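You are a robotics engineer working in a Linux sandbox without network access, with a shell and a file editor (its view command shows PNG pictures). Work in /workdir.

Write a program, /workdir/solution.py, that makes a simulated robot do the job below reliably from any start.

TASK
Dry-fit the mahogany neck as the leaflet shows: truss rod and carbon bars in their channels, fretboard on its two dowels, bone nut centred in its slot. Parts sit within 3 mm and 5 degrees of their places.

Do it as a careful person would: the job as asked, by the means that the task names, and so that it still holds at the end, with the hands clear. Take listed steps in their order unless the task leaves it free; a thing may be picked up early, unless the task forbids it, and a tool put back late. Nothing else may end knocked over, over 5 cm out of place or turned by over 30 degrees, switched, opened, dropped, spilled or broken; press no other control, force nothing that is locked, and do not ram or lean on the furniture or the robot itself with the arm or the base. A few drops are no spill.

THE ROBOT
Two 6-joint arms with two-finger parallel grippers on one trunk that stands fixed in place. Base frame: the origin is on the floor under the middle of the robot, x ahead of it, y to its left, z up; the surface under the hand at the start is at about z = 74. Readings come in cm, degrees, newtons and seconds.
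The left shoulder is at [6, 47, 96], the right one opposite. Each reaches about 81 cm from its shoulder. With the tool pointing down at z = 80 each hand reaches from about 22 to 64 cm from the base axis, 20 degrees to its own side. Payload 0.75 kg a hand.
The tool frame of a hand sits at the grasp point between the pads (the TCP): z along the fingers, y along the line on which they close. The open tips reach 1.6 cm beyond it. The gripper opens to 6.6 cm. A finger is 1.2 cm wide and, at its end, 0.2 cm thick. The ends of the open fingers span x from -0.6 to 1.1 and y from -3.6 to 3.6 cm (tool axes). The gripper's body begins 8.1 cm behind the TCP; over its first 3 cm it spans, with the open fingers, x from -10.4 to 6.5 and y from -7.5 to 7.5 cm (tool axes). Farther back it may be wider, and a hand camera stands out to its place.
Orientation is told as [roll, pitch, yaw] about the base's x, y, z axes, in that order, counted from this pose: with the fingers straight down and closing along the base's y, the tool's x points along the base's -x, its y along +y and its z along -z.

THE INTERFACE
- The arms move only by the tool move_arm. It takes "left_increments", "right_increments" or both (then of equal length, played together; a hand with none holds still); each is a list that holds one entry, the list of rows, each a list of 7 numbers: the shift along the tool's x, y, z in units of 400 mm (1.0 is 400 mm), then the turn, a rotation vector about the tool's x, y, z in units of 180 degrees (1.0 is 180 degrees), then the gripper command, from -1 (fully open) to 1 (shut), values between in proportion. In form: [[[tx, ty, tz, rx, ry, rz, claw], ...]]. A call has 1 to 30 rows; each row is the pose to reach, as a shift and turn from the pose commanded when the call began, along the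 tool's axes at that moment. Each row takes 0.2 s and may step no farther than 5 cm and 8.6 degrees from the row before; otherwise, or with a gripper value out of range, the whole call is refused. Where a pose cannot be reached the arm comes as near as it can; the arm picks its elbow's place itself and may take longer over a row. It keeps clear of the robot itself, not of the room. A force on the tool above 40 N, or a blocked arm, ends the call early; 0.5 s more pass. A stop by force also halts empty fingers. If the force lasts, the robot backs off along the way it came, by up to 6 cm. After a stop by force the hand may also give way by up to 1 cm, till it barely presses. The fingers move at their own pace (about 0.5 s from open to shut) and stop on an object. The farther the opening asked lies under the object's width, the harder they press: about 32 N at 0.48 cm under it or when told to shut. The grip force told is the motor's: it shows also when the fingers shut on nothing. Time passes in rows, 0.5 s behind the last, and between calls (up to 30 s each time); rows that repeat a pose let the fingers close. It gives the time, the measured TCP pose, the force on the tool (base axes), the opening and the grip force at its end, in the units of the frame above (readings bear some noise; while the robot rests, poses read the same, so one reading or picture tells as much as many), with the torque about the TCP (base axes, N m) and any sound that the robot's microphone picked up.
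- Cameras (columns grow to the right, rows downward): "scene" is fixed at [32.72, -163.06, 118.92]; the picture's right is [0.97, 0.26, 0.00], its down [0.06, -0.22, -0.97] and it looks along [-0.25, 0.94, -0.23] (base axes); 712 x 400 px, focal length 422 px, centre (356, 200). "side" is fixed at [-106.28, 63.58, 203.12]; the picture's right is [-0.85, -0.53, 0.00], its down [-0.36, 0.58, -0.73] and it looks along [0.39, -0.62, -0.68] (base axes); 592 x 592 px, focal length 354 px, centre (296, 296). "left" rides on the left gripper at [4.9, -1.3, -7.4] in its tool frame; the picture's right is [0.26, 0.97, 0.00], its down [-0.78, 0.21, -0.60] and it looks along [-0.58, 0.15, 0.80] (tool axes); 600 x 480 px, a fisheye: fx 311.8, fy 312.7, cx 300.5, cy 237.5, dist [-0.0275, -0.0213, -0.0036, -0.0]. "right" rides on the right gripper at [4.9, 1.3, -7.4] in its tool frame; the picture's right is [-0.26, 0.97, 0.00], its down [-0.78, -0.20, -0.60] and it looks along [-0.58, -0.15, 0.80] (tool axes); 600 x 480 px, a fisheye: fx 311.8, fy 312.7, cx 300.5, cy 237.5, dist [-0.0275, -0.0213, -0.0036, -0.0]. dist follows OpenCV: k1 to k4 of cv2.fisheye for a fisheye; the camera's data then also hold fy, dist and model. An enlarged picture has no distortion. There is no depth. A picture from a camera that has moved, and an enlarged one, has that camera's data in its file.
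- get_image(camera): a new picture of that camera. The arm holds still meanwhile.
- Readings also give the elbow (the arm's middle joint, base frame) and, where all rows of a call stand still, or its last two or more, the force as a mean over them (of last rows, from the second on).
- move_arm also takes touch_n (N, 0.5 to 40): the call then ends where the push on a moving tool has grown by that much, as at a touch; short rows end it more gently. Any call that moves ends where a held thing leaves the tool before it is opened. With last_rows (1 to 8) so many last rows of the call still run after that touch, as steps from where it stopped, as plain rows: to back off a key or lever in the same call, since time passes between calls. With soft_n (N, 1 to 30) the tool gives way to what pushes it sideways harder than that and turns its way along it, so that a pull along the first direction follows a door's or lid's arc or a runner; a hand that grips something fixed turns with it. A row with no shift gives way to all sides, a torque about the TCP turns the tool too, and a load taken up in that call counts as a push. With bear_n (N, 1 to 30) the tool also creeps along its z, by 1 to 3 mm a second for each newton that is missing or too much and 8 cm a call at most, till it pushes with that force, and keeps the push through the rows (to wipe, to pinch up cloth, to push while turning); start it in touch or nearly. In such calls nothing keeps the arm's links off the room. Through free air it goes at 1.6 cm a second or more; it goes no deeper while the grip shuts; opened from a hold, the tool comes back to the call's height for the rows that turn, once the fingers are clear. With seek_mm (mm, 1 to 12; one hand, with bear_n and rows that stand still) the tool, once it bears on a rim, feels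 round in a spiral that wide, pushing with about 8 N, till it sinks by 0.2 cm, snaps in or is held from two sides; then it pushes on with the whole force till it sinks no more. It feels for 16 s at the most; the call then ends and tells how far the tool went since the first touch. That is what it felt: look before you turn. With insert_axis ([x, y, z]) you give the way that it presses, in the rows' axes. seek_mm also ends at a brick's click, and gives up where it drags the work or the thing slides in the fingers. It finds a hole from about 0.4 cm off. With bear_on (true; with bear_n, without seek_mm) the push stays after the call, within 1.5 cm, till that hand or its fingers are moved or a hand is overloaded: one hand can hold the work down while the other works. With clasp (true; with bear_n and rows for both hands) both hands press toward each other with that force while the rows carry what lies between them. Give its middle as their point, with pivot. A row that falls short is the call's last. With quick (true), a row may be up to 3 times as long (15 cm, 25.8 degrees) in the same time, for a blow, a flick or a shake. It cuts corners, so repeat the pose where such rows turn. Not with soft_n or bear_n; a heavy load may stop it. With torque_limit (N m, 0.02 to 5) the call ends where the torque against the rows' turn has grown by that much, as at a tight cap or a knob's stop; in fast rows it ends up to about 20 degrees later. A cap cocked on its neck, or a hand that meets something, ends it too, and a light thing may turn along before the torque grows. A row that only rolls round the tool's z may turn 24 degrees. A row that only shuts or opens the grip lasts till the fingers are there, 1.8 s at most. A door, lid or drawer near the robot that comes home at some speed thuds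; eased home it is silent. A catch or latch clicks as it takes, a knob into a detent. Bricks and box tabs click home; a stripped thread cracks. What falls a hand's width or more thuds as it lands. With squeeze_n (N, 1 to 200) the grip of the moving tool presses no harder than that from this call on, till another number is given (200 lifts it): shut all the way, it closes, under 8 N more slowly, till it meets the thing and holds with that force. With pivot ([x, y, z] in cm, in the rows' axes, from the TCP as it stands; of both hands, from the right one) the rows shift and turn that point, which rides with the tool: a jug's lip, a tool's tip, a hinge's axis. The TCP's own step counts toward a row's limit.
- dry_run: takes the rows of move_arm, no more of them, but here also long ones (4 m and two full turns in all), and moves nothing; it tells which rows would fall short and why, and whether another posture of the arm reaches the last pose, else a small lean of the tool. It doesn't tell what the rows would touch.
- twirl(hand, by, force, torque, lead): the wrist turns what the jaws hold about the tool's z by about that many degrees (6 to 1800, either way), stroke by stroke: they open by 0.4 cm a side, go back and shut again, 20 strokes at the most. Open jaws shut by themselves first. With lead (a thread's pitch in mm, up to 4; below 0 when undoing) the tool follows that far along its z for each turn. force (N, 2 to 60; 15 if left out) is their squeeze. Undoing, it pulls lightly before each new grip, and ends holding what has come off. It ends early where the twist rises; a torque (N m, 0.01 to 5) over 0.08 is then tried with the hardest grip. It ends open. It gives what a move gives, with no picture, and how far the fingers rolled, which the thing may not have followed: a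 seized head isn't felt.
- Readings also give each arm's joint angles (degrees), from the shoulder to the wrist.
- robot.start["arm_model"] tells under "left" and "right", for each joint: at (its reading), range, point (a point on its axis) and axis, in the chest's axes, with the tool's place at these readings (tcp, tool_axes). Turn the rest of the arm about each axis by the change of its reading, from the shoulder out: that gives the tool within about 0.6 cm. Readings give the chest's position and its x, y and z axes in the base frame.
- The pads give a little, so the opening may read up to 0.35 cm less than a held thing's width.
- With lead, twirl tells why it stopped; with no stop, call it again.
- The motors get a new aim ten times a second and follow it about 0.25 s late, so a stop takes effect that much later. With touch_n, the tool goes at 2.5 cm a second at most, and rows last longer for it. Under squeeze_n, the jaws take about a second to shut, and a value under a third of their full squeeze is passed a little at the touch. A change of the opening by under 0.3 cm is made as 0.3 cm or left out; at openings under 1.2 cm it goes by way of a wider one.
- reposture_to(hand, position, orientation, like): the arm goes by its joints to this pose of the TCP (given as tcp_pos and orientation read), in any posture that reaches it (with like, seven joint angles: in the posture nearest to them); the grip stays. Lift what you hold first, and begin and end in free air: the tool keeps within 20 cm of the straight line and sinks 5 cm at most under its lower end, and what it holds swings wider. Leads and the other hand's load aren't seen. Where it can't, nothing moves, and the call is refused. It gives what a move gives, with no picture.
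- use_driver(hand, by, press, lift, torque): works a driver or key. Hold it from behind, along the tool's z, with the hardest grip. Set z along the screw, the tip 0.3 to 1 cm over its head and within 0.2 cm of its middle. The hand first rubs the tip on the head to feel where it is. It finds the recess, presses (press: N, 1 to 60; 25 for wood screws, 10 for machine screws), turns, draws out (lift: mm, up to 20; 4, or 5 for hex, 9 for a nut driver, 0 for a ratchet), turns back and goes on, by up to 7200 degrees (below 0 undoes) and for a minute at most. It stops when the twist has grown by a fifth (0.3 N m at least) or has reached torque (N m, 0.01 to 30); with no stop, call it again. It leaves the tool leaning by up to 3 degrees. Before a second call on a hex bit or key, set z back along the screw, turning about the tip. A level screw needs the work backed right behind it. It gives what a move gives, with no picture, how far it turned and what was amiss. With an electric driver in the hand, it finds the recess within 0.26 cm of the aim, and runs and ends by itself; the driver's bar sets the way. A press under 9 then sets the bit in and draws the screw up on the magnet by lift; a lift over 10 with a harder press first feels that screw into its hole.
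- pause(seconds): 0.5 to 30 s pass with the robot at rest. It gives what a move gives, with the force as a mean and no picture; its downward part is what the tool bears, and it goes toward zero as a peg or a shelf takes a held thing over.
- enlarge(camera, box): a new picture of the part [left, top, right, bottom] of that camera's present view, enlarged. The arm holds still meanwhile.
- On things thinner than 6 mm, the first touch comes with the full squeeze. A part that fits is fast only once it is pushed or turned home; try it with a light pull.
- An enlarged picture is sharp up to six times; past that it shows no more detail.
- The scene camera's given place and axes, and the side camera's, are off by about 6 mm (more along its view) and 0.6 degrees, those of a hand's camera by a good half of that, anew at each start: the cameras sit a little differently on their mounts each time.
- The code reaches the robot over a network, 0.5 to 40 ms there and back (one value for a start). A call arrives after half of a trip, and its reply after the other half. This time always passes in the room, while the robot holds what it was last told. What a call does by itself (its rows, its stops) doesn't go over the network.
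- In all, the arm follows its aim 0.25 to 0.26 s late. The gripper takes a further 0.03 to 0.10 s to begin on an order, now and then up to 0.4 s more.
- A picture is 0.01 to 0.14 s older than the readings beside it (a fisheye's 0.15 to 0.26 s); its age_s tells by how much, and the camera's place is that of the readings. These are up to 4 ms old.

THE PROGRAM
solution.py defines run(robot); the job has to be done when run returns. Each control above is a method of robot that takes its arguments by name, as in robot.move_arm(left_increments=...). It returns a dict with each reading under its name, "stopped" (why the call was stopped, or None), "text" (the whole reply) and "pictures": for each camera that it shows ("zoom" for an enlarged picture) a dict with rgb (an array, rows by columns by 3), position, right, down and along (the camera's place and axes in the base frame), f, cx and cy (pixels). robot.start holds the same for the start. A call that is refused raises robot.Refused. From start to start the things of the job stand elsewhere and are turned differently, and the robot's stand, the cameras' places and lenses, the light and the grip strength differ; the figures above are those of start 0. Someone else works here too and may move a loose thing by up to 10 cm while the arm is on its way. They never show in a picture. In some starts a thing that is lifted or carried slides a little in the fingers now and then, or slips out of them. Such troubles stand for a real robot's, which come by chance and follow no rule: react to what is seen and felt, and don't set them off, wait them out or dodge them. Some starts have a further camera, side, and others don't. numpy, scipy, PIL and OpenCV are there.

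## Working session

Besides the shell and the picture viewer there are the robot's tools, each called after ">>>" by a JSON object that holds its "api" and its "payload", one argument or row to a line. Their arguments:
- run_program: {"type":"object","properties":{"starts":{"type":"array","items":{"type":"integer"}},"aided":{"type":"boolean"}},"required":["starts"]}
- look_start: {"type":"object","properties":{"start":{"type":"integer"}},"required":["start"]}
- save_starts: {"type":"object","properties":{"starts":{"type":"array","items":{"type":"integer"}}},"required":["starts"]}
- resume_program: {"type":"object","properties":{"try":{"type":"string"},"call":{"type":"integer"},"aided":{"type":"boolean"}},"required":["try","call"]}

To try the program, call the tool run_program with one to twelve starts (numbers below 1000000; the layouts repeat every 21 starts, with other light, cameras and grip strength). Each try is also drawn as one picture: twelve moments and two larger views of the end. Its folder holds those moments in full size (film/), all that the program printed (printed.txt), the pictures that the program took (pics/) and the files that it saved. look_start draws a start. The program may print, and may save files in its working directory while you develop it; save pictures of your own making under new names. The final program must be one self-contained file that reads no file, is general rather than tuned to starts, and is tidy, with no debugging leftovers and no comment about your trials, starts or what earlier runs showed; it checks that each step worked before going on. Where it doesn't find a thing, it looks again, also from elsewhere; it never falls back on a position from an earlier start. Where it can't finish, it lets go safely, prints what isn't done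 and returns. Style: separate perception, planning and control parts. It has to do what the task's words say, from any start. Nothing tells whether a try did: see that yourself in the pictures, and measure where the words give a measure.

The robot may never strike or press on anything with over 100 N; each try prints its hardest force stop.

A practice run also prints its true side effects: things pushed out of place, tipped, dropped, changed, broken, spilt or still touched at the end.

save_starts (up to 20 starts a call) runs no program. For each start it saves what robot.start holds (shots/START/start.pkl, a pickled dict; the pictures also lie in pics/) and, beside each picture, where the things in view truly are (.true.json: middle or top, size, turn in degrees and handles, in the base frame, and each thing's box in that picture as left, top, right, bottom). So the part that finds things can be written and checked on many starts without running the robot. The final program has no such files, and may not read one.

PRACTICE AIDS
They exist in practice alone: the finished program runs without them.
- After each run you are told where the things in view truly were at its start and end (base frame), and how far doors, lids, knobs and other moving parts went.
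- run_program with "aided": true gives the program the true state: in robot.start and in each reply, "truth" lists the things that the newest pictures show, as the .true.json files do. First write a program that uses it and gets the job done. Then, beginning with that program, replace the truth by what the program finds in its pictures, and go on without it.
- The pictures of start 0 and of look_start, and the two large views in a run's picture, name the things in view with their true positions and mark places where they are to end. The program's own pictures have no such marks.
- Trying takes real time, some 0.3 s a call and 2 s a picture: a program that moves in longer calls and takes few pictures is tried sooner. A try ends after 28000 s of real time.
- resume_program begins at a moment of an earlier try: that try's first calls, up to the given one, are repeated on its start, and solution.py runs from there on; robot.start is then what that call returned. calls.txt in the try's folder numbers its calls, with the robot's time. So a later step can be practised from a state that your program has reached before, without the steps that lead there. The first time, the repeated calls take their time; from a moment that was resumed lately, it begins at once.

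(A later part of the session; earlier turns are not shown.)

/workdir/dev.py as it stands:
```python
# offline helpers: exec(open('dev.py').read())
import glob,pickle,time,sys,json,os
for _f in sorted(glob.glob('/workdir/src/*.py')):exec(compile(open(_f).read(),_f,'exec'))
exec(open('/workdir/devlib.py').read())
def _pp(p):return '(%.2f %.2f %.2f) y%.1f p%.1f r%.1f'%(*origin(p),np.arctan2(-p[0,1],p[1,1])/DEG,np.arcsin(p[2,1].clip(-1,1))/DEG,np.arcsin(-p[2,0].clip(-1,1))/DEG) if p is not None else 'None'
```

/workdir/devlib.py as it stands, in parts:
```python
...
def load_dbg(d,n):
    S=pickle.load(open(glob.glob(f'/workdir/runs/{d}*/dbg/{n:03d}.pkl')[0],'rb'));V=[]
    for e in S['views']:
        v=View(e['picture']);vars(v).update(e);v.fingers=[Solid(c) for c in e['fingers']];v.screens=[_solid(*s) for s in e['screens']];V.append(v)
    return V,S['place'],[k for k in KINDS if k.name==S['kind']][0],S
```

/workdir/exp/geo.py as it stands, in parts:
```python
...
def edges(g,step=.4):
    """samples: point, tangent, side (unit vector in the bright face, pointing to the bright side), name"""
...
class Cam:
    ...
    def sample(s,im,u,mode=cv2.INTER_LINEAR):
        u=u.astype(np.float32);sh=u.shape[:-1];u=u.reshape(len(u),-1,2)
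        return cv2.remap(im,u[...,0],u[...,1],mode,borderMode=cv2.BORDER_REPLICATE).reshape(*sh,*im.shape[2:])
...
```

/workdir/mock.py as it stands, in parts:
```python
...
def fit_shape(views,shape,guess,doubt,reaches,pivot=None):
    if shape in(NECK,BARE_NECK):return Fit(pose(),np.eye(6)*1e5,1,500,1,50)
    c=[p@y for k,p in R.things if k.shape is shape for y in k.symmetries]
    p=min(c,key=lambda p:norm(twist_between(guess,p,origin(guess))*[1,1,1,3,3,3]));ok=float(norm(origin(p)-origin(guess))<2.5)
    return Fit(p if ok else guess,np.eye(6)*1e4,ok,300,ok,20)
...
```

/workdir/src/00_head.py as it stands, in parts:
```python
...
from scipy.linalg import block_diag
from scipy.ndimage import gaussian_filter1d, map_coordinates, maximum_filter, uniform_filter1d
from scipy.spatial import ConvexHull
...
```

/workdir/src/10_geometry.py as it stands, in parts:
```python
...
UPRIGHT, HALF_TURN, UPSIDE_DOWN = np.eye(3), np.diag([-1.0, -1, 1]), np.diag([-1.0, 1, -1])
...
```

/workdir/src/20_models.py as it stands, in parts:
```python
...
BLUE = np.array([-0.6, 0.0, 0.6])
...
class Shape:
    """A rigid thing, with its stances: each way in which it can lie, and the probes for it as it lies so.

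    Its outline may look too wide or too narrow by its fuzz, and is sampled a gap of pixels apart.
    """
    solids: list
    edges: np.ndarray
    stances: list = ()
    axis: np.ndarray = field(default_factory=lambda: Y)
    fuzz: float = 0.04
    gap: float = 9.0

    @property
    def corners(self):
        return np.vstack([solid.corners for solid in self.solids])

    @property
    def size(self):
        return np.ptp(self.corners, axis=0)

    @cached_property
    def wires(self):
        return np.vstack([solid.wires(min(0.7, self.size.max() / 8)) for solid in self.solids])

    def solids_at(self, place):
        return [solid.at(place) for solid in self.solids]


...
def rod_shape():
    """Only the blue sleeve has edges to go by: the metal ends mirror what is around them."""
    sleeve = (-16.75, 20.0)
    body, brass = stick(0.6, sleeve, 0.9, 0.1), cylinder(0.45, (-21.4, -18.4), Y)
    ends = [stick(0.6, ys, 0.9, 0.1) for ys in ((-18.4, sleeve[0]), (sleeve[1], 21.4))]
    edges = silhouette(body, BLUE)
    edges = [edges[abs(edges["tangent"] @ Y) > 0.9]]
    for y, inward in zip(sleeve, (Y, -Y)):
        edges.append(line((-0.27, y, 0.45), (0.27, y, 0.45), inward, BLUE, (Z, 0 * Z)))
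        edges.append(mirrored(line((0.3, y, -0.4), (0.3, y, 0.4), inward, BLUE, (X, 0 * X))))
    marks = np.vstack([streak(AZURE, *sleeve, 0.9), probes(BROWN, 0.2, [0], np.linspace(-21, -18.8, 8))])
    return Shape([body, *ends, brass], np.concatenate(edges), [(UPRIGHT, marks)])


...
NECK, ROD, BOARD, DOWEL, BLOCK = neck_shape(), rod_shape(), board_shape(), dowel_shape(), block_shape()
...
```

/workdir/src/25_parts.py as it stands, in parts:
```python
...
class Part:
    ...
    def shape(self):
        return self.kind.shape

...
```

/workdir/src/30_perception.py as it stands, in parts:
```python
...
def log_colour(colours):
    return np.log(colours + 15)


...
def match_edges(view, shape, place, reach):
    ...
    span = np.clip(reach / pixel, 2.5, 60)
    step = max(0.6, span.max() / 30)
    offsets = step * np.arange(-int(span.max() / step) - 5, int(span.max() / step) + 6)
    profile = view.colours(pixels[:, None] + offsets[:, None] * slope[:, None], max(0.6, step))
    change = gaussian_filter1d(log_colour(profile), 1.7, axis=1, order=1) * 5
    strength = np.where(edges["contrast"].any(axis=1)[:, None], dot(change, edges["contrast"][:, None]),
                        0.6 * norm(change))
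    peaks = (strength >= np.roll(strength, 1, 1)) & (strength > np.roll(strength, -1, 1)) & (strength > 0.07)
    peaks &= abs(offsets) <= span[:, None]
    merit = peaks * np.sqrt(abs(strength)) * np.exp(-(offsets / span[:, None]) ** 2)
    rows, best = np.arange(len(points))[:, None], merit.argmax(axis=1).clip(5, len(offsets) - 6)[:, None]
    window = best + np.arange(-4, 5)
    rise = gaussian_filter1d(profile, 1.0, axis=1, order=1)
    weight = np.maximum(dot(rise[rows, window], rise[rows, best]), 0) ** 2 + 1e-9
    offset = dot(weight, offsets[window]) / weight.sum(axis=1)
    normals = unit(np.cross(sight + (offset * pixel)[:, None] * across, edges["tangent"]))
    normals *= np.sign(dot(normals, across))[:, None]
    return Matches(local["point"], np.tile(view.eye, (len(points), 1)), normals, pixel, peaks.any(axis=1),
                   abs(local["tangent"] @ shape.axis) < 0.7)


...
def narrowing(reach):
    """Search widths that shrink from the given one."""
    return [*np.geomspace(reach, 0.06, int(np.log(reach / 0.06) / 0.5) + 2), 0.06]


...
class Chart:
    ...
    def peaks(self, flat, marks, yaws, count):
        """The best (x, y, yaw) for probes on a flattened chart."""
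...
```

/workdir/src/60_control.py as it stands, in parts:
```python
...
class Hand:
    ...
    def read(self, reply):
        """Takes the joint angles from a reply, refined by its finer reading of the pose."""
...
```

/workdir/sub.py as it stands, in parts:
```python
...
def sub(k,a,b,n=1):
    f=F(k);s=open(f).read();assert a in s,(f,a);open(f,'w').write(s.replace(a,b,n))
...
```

```bash
cd /workdir; export OPENBLAS_NUM_THREADS=1; cat sub.py; cp -r src src_bak_043b; python3 - <<'E'
from sub import *
sub('20','''    Its outline may look too wide or too narrow by its fuzz, and is sampled a gap of pixels apart.
    """''','''    Its outline may look too wide or too narrow by its fuzz, and is sampled a gap of pixels apart.
    If it has a tint, that contrast is high just inside each of its edges.
    """''')
sub('20','''    gap: float = 9.0
''','''    gap: float = 9.0
    tint: np.ndarray = None
''')
sub('20','np.concatenate(edges), [(UPRIGHT, marks)])','np.concatenate(edges), [(UPRIGHT, marks)], tint=BLUE)')
sub('30','''    peaks &= abs(offsets) <= span[:, None]
''','''    peaks &= abs(offsets) <= span[:, None]
    if shape.tint is not None:
        peaks &= maximum_filter1d(log_colour(profile) @ shape.tint, 7, axis=1, origin=-3) > TINT
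''')
sub('00','maximum_filter, ','maximum_filter, maximum_filter1d, ')
E
cat > exp/ttint.py <<'E'
exec(open('/workdir/dev.py').read())
import re,random
J=[]
for f in sorted(glob.glob('/workdir/runs/04[23]_start*/out.txt')):
    for l in open(f):
        m=re.match(r'\[ *(\d+) .*measure truss rod sup.* T\[(\S+) (\S+) (\S+)\] y\S+ t(\d+)(.*)',l)
        if m and int(m[5])<10 and 'old' not in m[6]:J.append((f.split('/')[3],int(m[1]),np.array([float(m[i]) for i in(2,3,4)])))
random.seed(1);J=random.sample(J,50)+[('043_start134',124,np.array([0,-11.9,2.6])),('043_start134',74,np.array([0,-13.5,2.6]))]
for run,n,T in J:
    V,S=load_dbg(run,n)[:2] if False else (load_dbg(run,n)[0],pickle.load(open(f'/workdir/runs/{run}/dbg/{n:03d}.pkl','rb')))
    o=[]
    for TINT in(-9,.15,.3,.45):
        f=fit_shape(V,ROD,S['place'],ROD_KIND.doubt,narrowing(.3));o.append('%.2f x%.2f %+.2f'%(f.support,f.cross_support,f.place[1,3]-T[1]))
    print(run[4:],n,' | '.join(o))
E
python3 exp/ttint.py
```

```text
import glob
def F(k):return glob.glob(f'/workdir/src/{k}*')[0] if k[0].isdigit() else '/workdir/'+k
def sub(k,a,b,n=1):
    f=F(k);s=open(f).read();assert a in s,(f,a);open(f,'w').write(s.replace(a,b,n))
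def cut(k,a,b,new):
    "replace from marker a up to (not including) marker b; b=None -> end"
    f=F(k);s=open(f).read();i=s.index(a);j=len(s) if b is None else s.index(b,i+1);open(f,'w').write(s[:i]+new+s[j:])
def add(k,new):open(F(k),'a').write(new)
start117 69 0.99 x0.80 -0.04 | 0.99 x0.80 -0.04 | 0.89 x0.67 -0.03 | 0.74 x0.26 -0.04
start154 96 0.91 x0.88 -0.05 | 0.92 x0.88 -0.05 | 0.90 x0.88 -0.05 | 0.76 x0.76 -0.06
start110 72 1.00 x1.00 -0.04 | 0.99 x0.93 -0.04 | 0.88 x0.67 -0.04 | 0.55 x0.40 -0.06
start133 55 0.94 x0.71 +0.02 | 0.93 x0.64 +0.02 | 0.93 x0.64 +0.02 | 0.72 x0.50 +0.03
start117 50 1.00 x0.50 +0.13 | 0.89 x0.50 +0.13 | 0.89 x0.50 +0.13 | 0.73 x0.00 +0.11
start148 59 0.96 x0.95 +0.17 | 0.94 x0.86 +0.17 | 0.76 x0.68 +0.18 | 0.62 x0.45 +0.19
start135 50 0.97 x0.75 +0.09 | 0.98 x0.75 +0.10 | 0.98 x0.75 +0.10 | 0.93 x0.25 +0.10
start139 110 0.98 x0.81 -0.03 | 0.98 x0.81 -0.03 | 0.98 x0.75 -0.03 | 0.61 x0.81 -0.02
start131 184 0.96 x0.86 +0.00 | 0.95 x0.86 +0.00 | 0.85 x0.86 +0.00 | 0.64 x0.86 +0.01
start125 74 1.00 x1.00 +0.01 | 0.99 x1.00 +0.02 | 0.97 x1.00 +0.02 | 0.66 x0.50 +0.01
start115 50 0.97 x0.50 +0.09 | 0.88 x0.50 +0.09 | 0.88 x0.50 +0.09 | 0.90 x0.50 +0.09
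start148 50 0.98 x1.00 +0.01 | 0.93 x1.00 +0.01 | 0.89 x1.00 +0.01 | 0.78 x0.00 +0.00
start108 55 0.98 x0.88 -0.05 | 0.98 x0.84 -0.05 | 0.90 x0.76 -0.05 | 0.82 x0.68 -0.07
start132 95 0.97 x0.67 +0.09 | 0.81 x0.67 +0.09 | 0.81 x0.67 +0.09 | 0.68 x0.67 +0.08
start134 64 0.96 x0.72 +0.14 | 0.96 x0.72 +0.15 | 0.93 x0.61 +0.16 | 0.72 x0.33 +0.12
start107 50 0.95 x1.00 +0.03 | 0.92 x1.00 +0.03 | 0.86 x1.00 +0.03 | 0.80 x0.67 +0.04
start134 124 0.77 x0.94 +1.33 | 0.74 x0.22 +1.12 | 0.60 x0.22 +1.10 | 0.31 x0.05 +1.18
start133 69 0.96 x0.90 -0.05 | 0.99 x0.80 -0.05 | 0.99 x0.80 -0.05 | 0.74 x0.40 +0.01
start130 50 1.00 x0.75 +0.13 | 0.98 x0.75 +0.13 | 0.87 x0.75 +0.13 | 0.68 x0.50 +0.15
start115 59 0.94 x0.90 +0.06 | 0.93 x0.67 +0.07 | 0.75 x0.52 +0.08 | 0.63 x0.33 +0.10
start129 95 0.97 x0.50 +0.20 | 0.78 x0.50 +0.20 | 0.80 x0.50 +0.20 | 0.63 x0.00 +0.17
start175 180 0.95 x0.88 -0.06 | 0.95 x0.88 -0.06 | 0.91 x0.88 -0.06 | 0.71 x0.81 -0.05
start107 74 0.96 x0.94 +0.12 | 0.96 x0.88 +0.13 | 0.91 x0.94 +0.12 | 0.80 x0.75 +0.10
start108 50 0.99 x1.00 +0.08 | 0.98 x0.67 +0.11 | 0.86 x0.67 +0.10 | 0.86 x0.67 +0.11
start107 59 0.94 x0.77 +0.07 | 0.86 x0.77 +0.07 | 0.86 x0.77 +0.07 | 0.70 x0.50 +0.10
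start175 100 0.99 x1.00 +0.01 | 0.99 x1.00 +0.01 | 0.96 x0.93 +0.01 | 0.60 x0.67 +0.01
start127 55 0.98 x0.83 +0.03 | 0.91 x0.72 +0.03 | 0.89 x0.72 +0.03 | 0.67 x0.50 +0.04
start134 55 0.99 x0.88 +0.16 | 0.95 x0.77 +0.16 | 0.83 x0.69 +0.16 | 0.61 x0.19 +0.16
start148 160 0.98 x0.93 -0.02 | 0.98 x0.93 -0.02 | 0.92 x0.93 -0.02 | 0.57 x0.71 -0.02
start127 108 0.99 x1.00 +0.03 | 0.99 x1.00 +0.03 | 0.93 x1.00 +0.03 | 0.74 x1.00 +0.03
start134 74 0.75 x0.53 -0.21 | 0.91 x0.94 +0.16 | 0.84 x0.94 +0.16 | 0.57 x0.12 +0.01
start175 106 0.97 x0.94 -0.00 | 0.96 x0.88 -0.01 | 0.93 x0.88 -0.01 | 0.72 x0.81 -0.01
start130 74 0.97 x0.94 +0.03 | 0.94 x0.94 +0.03 | 0.92 x0.94 +0.03 | 0.34 x0.75 -0.00
start133 79 0.91 x0.75 +0.17 | 0.88 x0.60 +0.17 | 0.87 x0.55 +0.15 | 0.76 x0.55 +0.13
start115 74 0.99 x0.91 +0.01 | 0.98 x0.91 +0.01 | 0.93 x0.91 +0.01 | 0.85 x0.73 +0.01
start123 59 0.95 x0.80 +0.09 | 0.71 x0.65 +0.09 | 0.57 x0.38 +0.09 | 0.47 x0.20 +0.12
start143 50 0.98 x1.00 -0.07 | 0.99 x1.00 -0.07 | 0.99 x1.00 -0.07 | 0.86 x0.00 -0.06
start129 119 0.96 x0.92 +0.18 | 0.95 x0.75 +0.19 | 0.90 x0.92 +0.18 | 0.51 x0.58 +0.13
start115 69 0.93 x0.93 +0.09 | 0.87 x0.93 +0.08 | 0.74 x0.79 +0.07 | 0.67 x0.71 +0.07
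start148 90 0.99 x0.95 -0.04 | 0.97 x0.83 -0.03 | 0.91 x0.83 -0.03 | 0.51 x0.72 -0.03
start154 63 0.92 x0.71 +0.12 | 0.86 x0.64 +0.12 | 0.83 x0.64 +0.12 | 0.67 x0.21 +0.10
start121 55 0.95 x0.67 +0.01 | 0.86 x0.67 +0.01 | 0.89 x0.60 +0.01 | 0.54 x0.13 +0.04
start148 96 0.95 x1.00 -0.09 | 0.94 x0.83 -0.09 | 0.93 x0.78 -0.08 | 0.70 x0.74 -0.07
start175 57 0.99 x0.90 +0.12 | 0.98 x0.90 +0.12 | 0.96 x0.90 +0.12 | 0.68 x0.20 +0.14
start134 50 0.97 x1.00 +0.05 | 0.85 x1.00 +0.06 | 0.86 x1.00 +0.06 | 0.67 x1.00 +0.06
start133 84 0.98 x1.00 +0.04 | 0.97 x1.00 +0.04 | 0.96 x0.94 +0.03 | 0.66 x0.88 +0.02
start129 100 0.99 x0.92 +0.14 | 0.98 x0.80 +0.15 | 0.91 x0.76 +0.14 | 0.68 x0.52 +0.13
start110 53 1.00 x0.75 +0.08 | 1.00 x0.75 +0.08 | 0.89 x0.75 +0.08 | 0.75 x0.00 +0.07
start112 76 0.99 x1.00 +0.01 | 0.99 x1.00 +0.01 | 0.97 x1.00 +0.02 | 0.77 x0.50 +0.08
start129 50 0.99 x1.00 +0.07 | 0.97 x0.50 +0.08 | 0.90 x0.50 +0.09 | 0.82 x0.00 +0.06
start134 124 0.77 x0.94 +1.33 | 0.74 x0.22 +1.12 | 0.60 x0.22 +1.10 | 0.31 x0.05 +1.18
start134 74 0.75 x0.53 -0.21 | 0.91 x0.94 +0.16 | 0.84 x0.94 +0.16 | 0.57 x0.12 +0.01
```

```bash
cd /workdir; export OPENBLAS_NUM_THREADS=1; python3 - <<'E'
from sub import *
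sub('30','''    if shape.tint is not None:
        peaks &= maximum_filter1d(log_colour(profile) @ shape.tint, 7, axis=1, origin=-3) > TINT
''','''    crosswise = abs(local["tangent"] @ shape.axis) < 0.7
    if shape.tint is not None:
        peaks[crosswise] &= maximum_filter1d(log_colour(profile[crosswise]) @ shape.tint, 7, axis=1, origin=-3) > TINT
''')
sub('30','''pixel, peaks.any(axis=1),
                   abs(local["tangent"] @ shape.axis) < 0.7)''','''pixel, peaks.any(axis=1), crosswise)''')
sub('20','just inside each of its edges.','just inside its ends.')
sub('exp/ttint.py','(-9,.15,.3,.45)','(-9,0,.05,.1)')
sub('exp/ttint.py','sample(J,50)','sample(J,24)')
E
python3 exp/ttint.py
```

```text
start117 69 0.99 x0.80 -0.04 | 0.99 x0.80 -0.04 | 0.99 x0.80 -0.04 | 0.99 x0.80 -0.04
start154 96 0.91 x0.88 -0.05 | 0.91 x0.88 -0.05 | 0.91 x0.88 -0.05 | 0.91 x0.88 -0.05
start110 72 1.00 x1.00 -0.04 | 1.00 x1.00 -0.04 | 1.00 x1.00 -0.04 | 1.00 x0.93 -0.04
start133 55 0.94 x0.71 +0.02 | 0.94 x0.71 +0.02 | 0.94 x0.71 +0.02 | 0.94 x0.71 +0.02
start117 50 1.00 x0.50 +0.13 | 1.00 x0.50 +0.13 | 1.00 x0.50 +0.13 | 1.00 x0.50 +0.13
start148 59 0.96 x0.95 +0.17 | 0.96 x0.95 +0.17 | 0.95 x0.91 +0.17 | 0.95 x0.86 +0.17
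start135 50 0.97 x0.75 +0.09 | 0.97 x0.75 +0.09 | 0.97 x0.75 +0.09 | 0.97 x0.75 +0.09
start139 110 0.98 x0.81 -0.03 | 0.98 x0.81 -0.03 | 0.98 x0.81 -0.03 | 0.98 x0.81 -0.03
start131 184 0.96 x0.86 +0.00 | 0.96 x0.86 +0.00 | 0.96 x0.86 +0.00 | 0.96 x0.86 +0.00
start125 74 1.00 x1.00 +0.01 | 1.00 x1.00 +0.01 | 1.00 x1.00 +0.01 | 1.00 x1.00 +0.01
start115 50 0.97 x0.50 +0.09 | 0.97 x0.50 +0.09 | 0.97 x0.50 +0.09 | 0.97 x0.50 +0.09
start148 50 0.98 x1.00 +0.01 | 0.98 x1.00 +0.01 | 0.98 x1.00 +0.01 | 0.98 x1.00 +0.01
start108 55 0.98 x0.88 -0.05 | 0.98 x0.88 -0.05 | 0.98 x0.88 -0.05 | 0.98 x0.84 -0.05
start132 95 0.97 x0.67 +0.09 | 0.97 x0.67 +0.09 | 0.97 x0.67 +0.09 | 0.97 x0.67 +0.09
start134 64 0.96 x0.72 +0.14 | 0.96 x0.72 +0.14 | 0.96 x0.72 +0.14 | 0.96 x0.72 +0.14
start107 50 0.95 x1.00 +0.03 | 0.95 x1.00 +0.03 | 0.95 x1.00 +0.03 | 0.95 x1.00 +0.03
start134 124 0.77 x0.94 +1.33 | 0.80 x0.61 +1.34 | 0.77 x0.22 +1.04 | 0.77 x0.22 +1.04
start133 69 0.96 x0.90 -0.05 | 0.96 x0.90 -0.05 | 0.96 x0.90 -0.05 | 0.96 x0.90 -0.05
start130 50 1.00 x0.75 +0.13 | 1.00 x0.75 +0.13 | 1.00 x0.75 +0.13 | 1.00 x0.75 +0.13
start115 59 0.94 x0.90 +0.06 | 0.96 x0.71 +0.07 | 0.96 x0.71 +0.07 | 0.95 x0.67 +0.07
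start129 95 0.97 x0.50 +0.20 | 0.97 x0.50 +0.20 | 0.97 x0.50 +0.20 | 0.97 x0.50 +0.20
start175 180 0.95 x0.88 -0.06 | 0.95 x0.88 -0.06 | 0.95 x0.88 -0.06 | 0.95 x0.88 -0.06
start107 74 0.96 x0.94 +0.12 | 0.96 x0.94 +0.12 | 0.96 x0.94 +0.12 | 0.96 x0.94 +0.12
start108 50 0.99 x1.00 +0.08 | 0.99 x1.00 +0.08 | 0.99 x1.00 +0.08 | 0.99 x1.00 +0.08
start134 124 0.77 x0.94 +1.33 | 0.80 x0.61 +1.34 | 0.77 x0.22 +1.04 | 0.77 x0.22 +1.04
start134 74 0.75 x0.53 -0.21 | 0.74 x0.22 -0.67 | 0.77 x0.11 -0.70 | 0.94 x1.00 +0.16
```

```bash
cd /workdir && ls && wc -l src/* && cat build.py
```

```text
__pycache__
att.py
brief.sh
build.py
c.sh
d.sh
det.py
detall.sh
dev.py
devlib.py
exp
hooks.py
log.sh
mock.py
mockall.sh
mont.py
pics
plot.py
refit.py
runs
shots
show.py
slips.py
solution.py
src
src_bak_025
src_bak_031
src_bak_034
src_bak_035
src_bak_036
src_bak_037
src_bak_038
src_bak_039
src_bak_042
src_bak_043
src_bak_043b
start0
sub.py
v
    26 src/00_head.py
   184 src/10_geometry.py
   270 src/20_models.py
   197 src/25_parts.py
   386 src/30_perception.py
   126 src/40_calibration.py
   343 src/50_planning.py
   180 src/60_control.py
   333 src/70_workshop.py
   493 src/80_job.py
  2538 total
import sys,glob
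# build.py            -> final solution.py
# build.py dev [exp]  -> with dev hooks (and an experiment's run())
s='\n\n'.join(open(f).read().rstrip('\n')+'\n' for f in sorted(glob.glob('/workdir/src/*.py')))
if len(sys.argv)>1:
    s+='\n\n'+open('/workdir/devlib.py').read()+'\n'+open('/workdir/hooks.py').read()
    for f in sys.argv[2:]:s+='\n'+open(f).read()
open('/workdir/solution.py','w').write(s)
```

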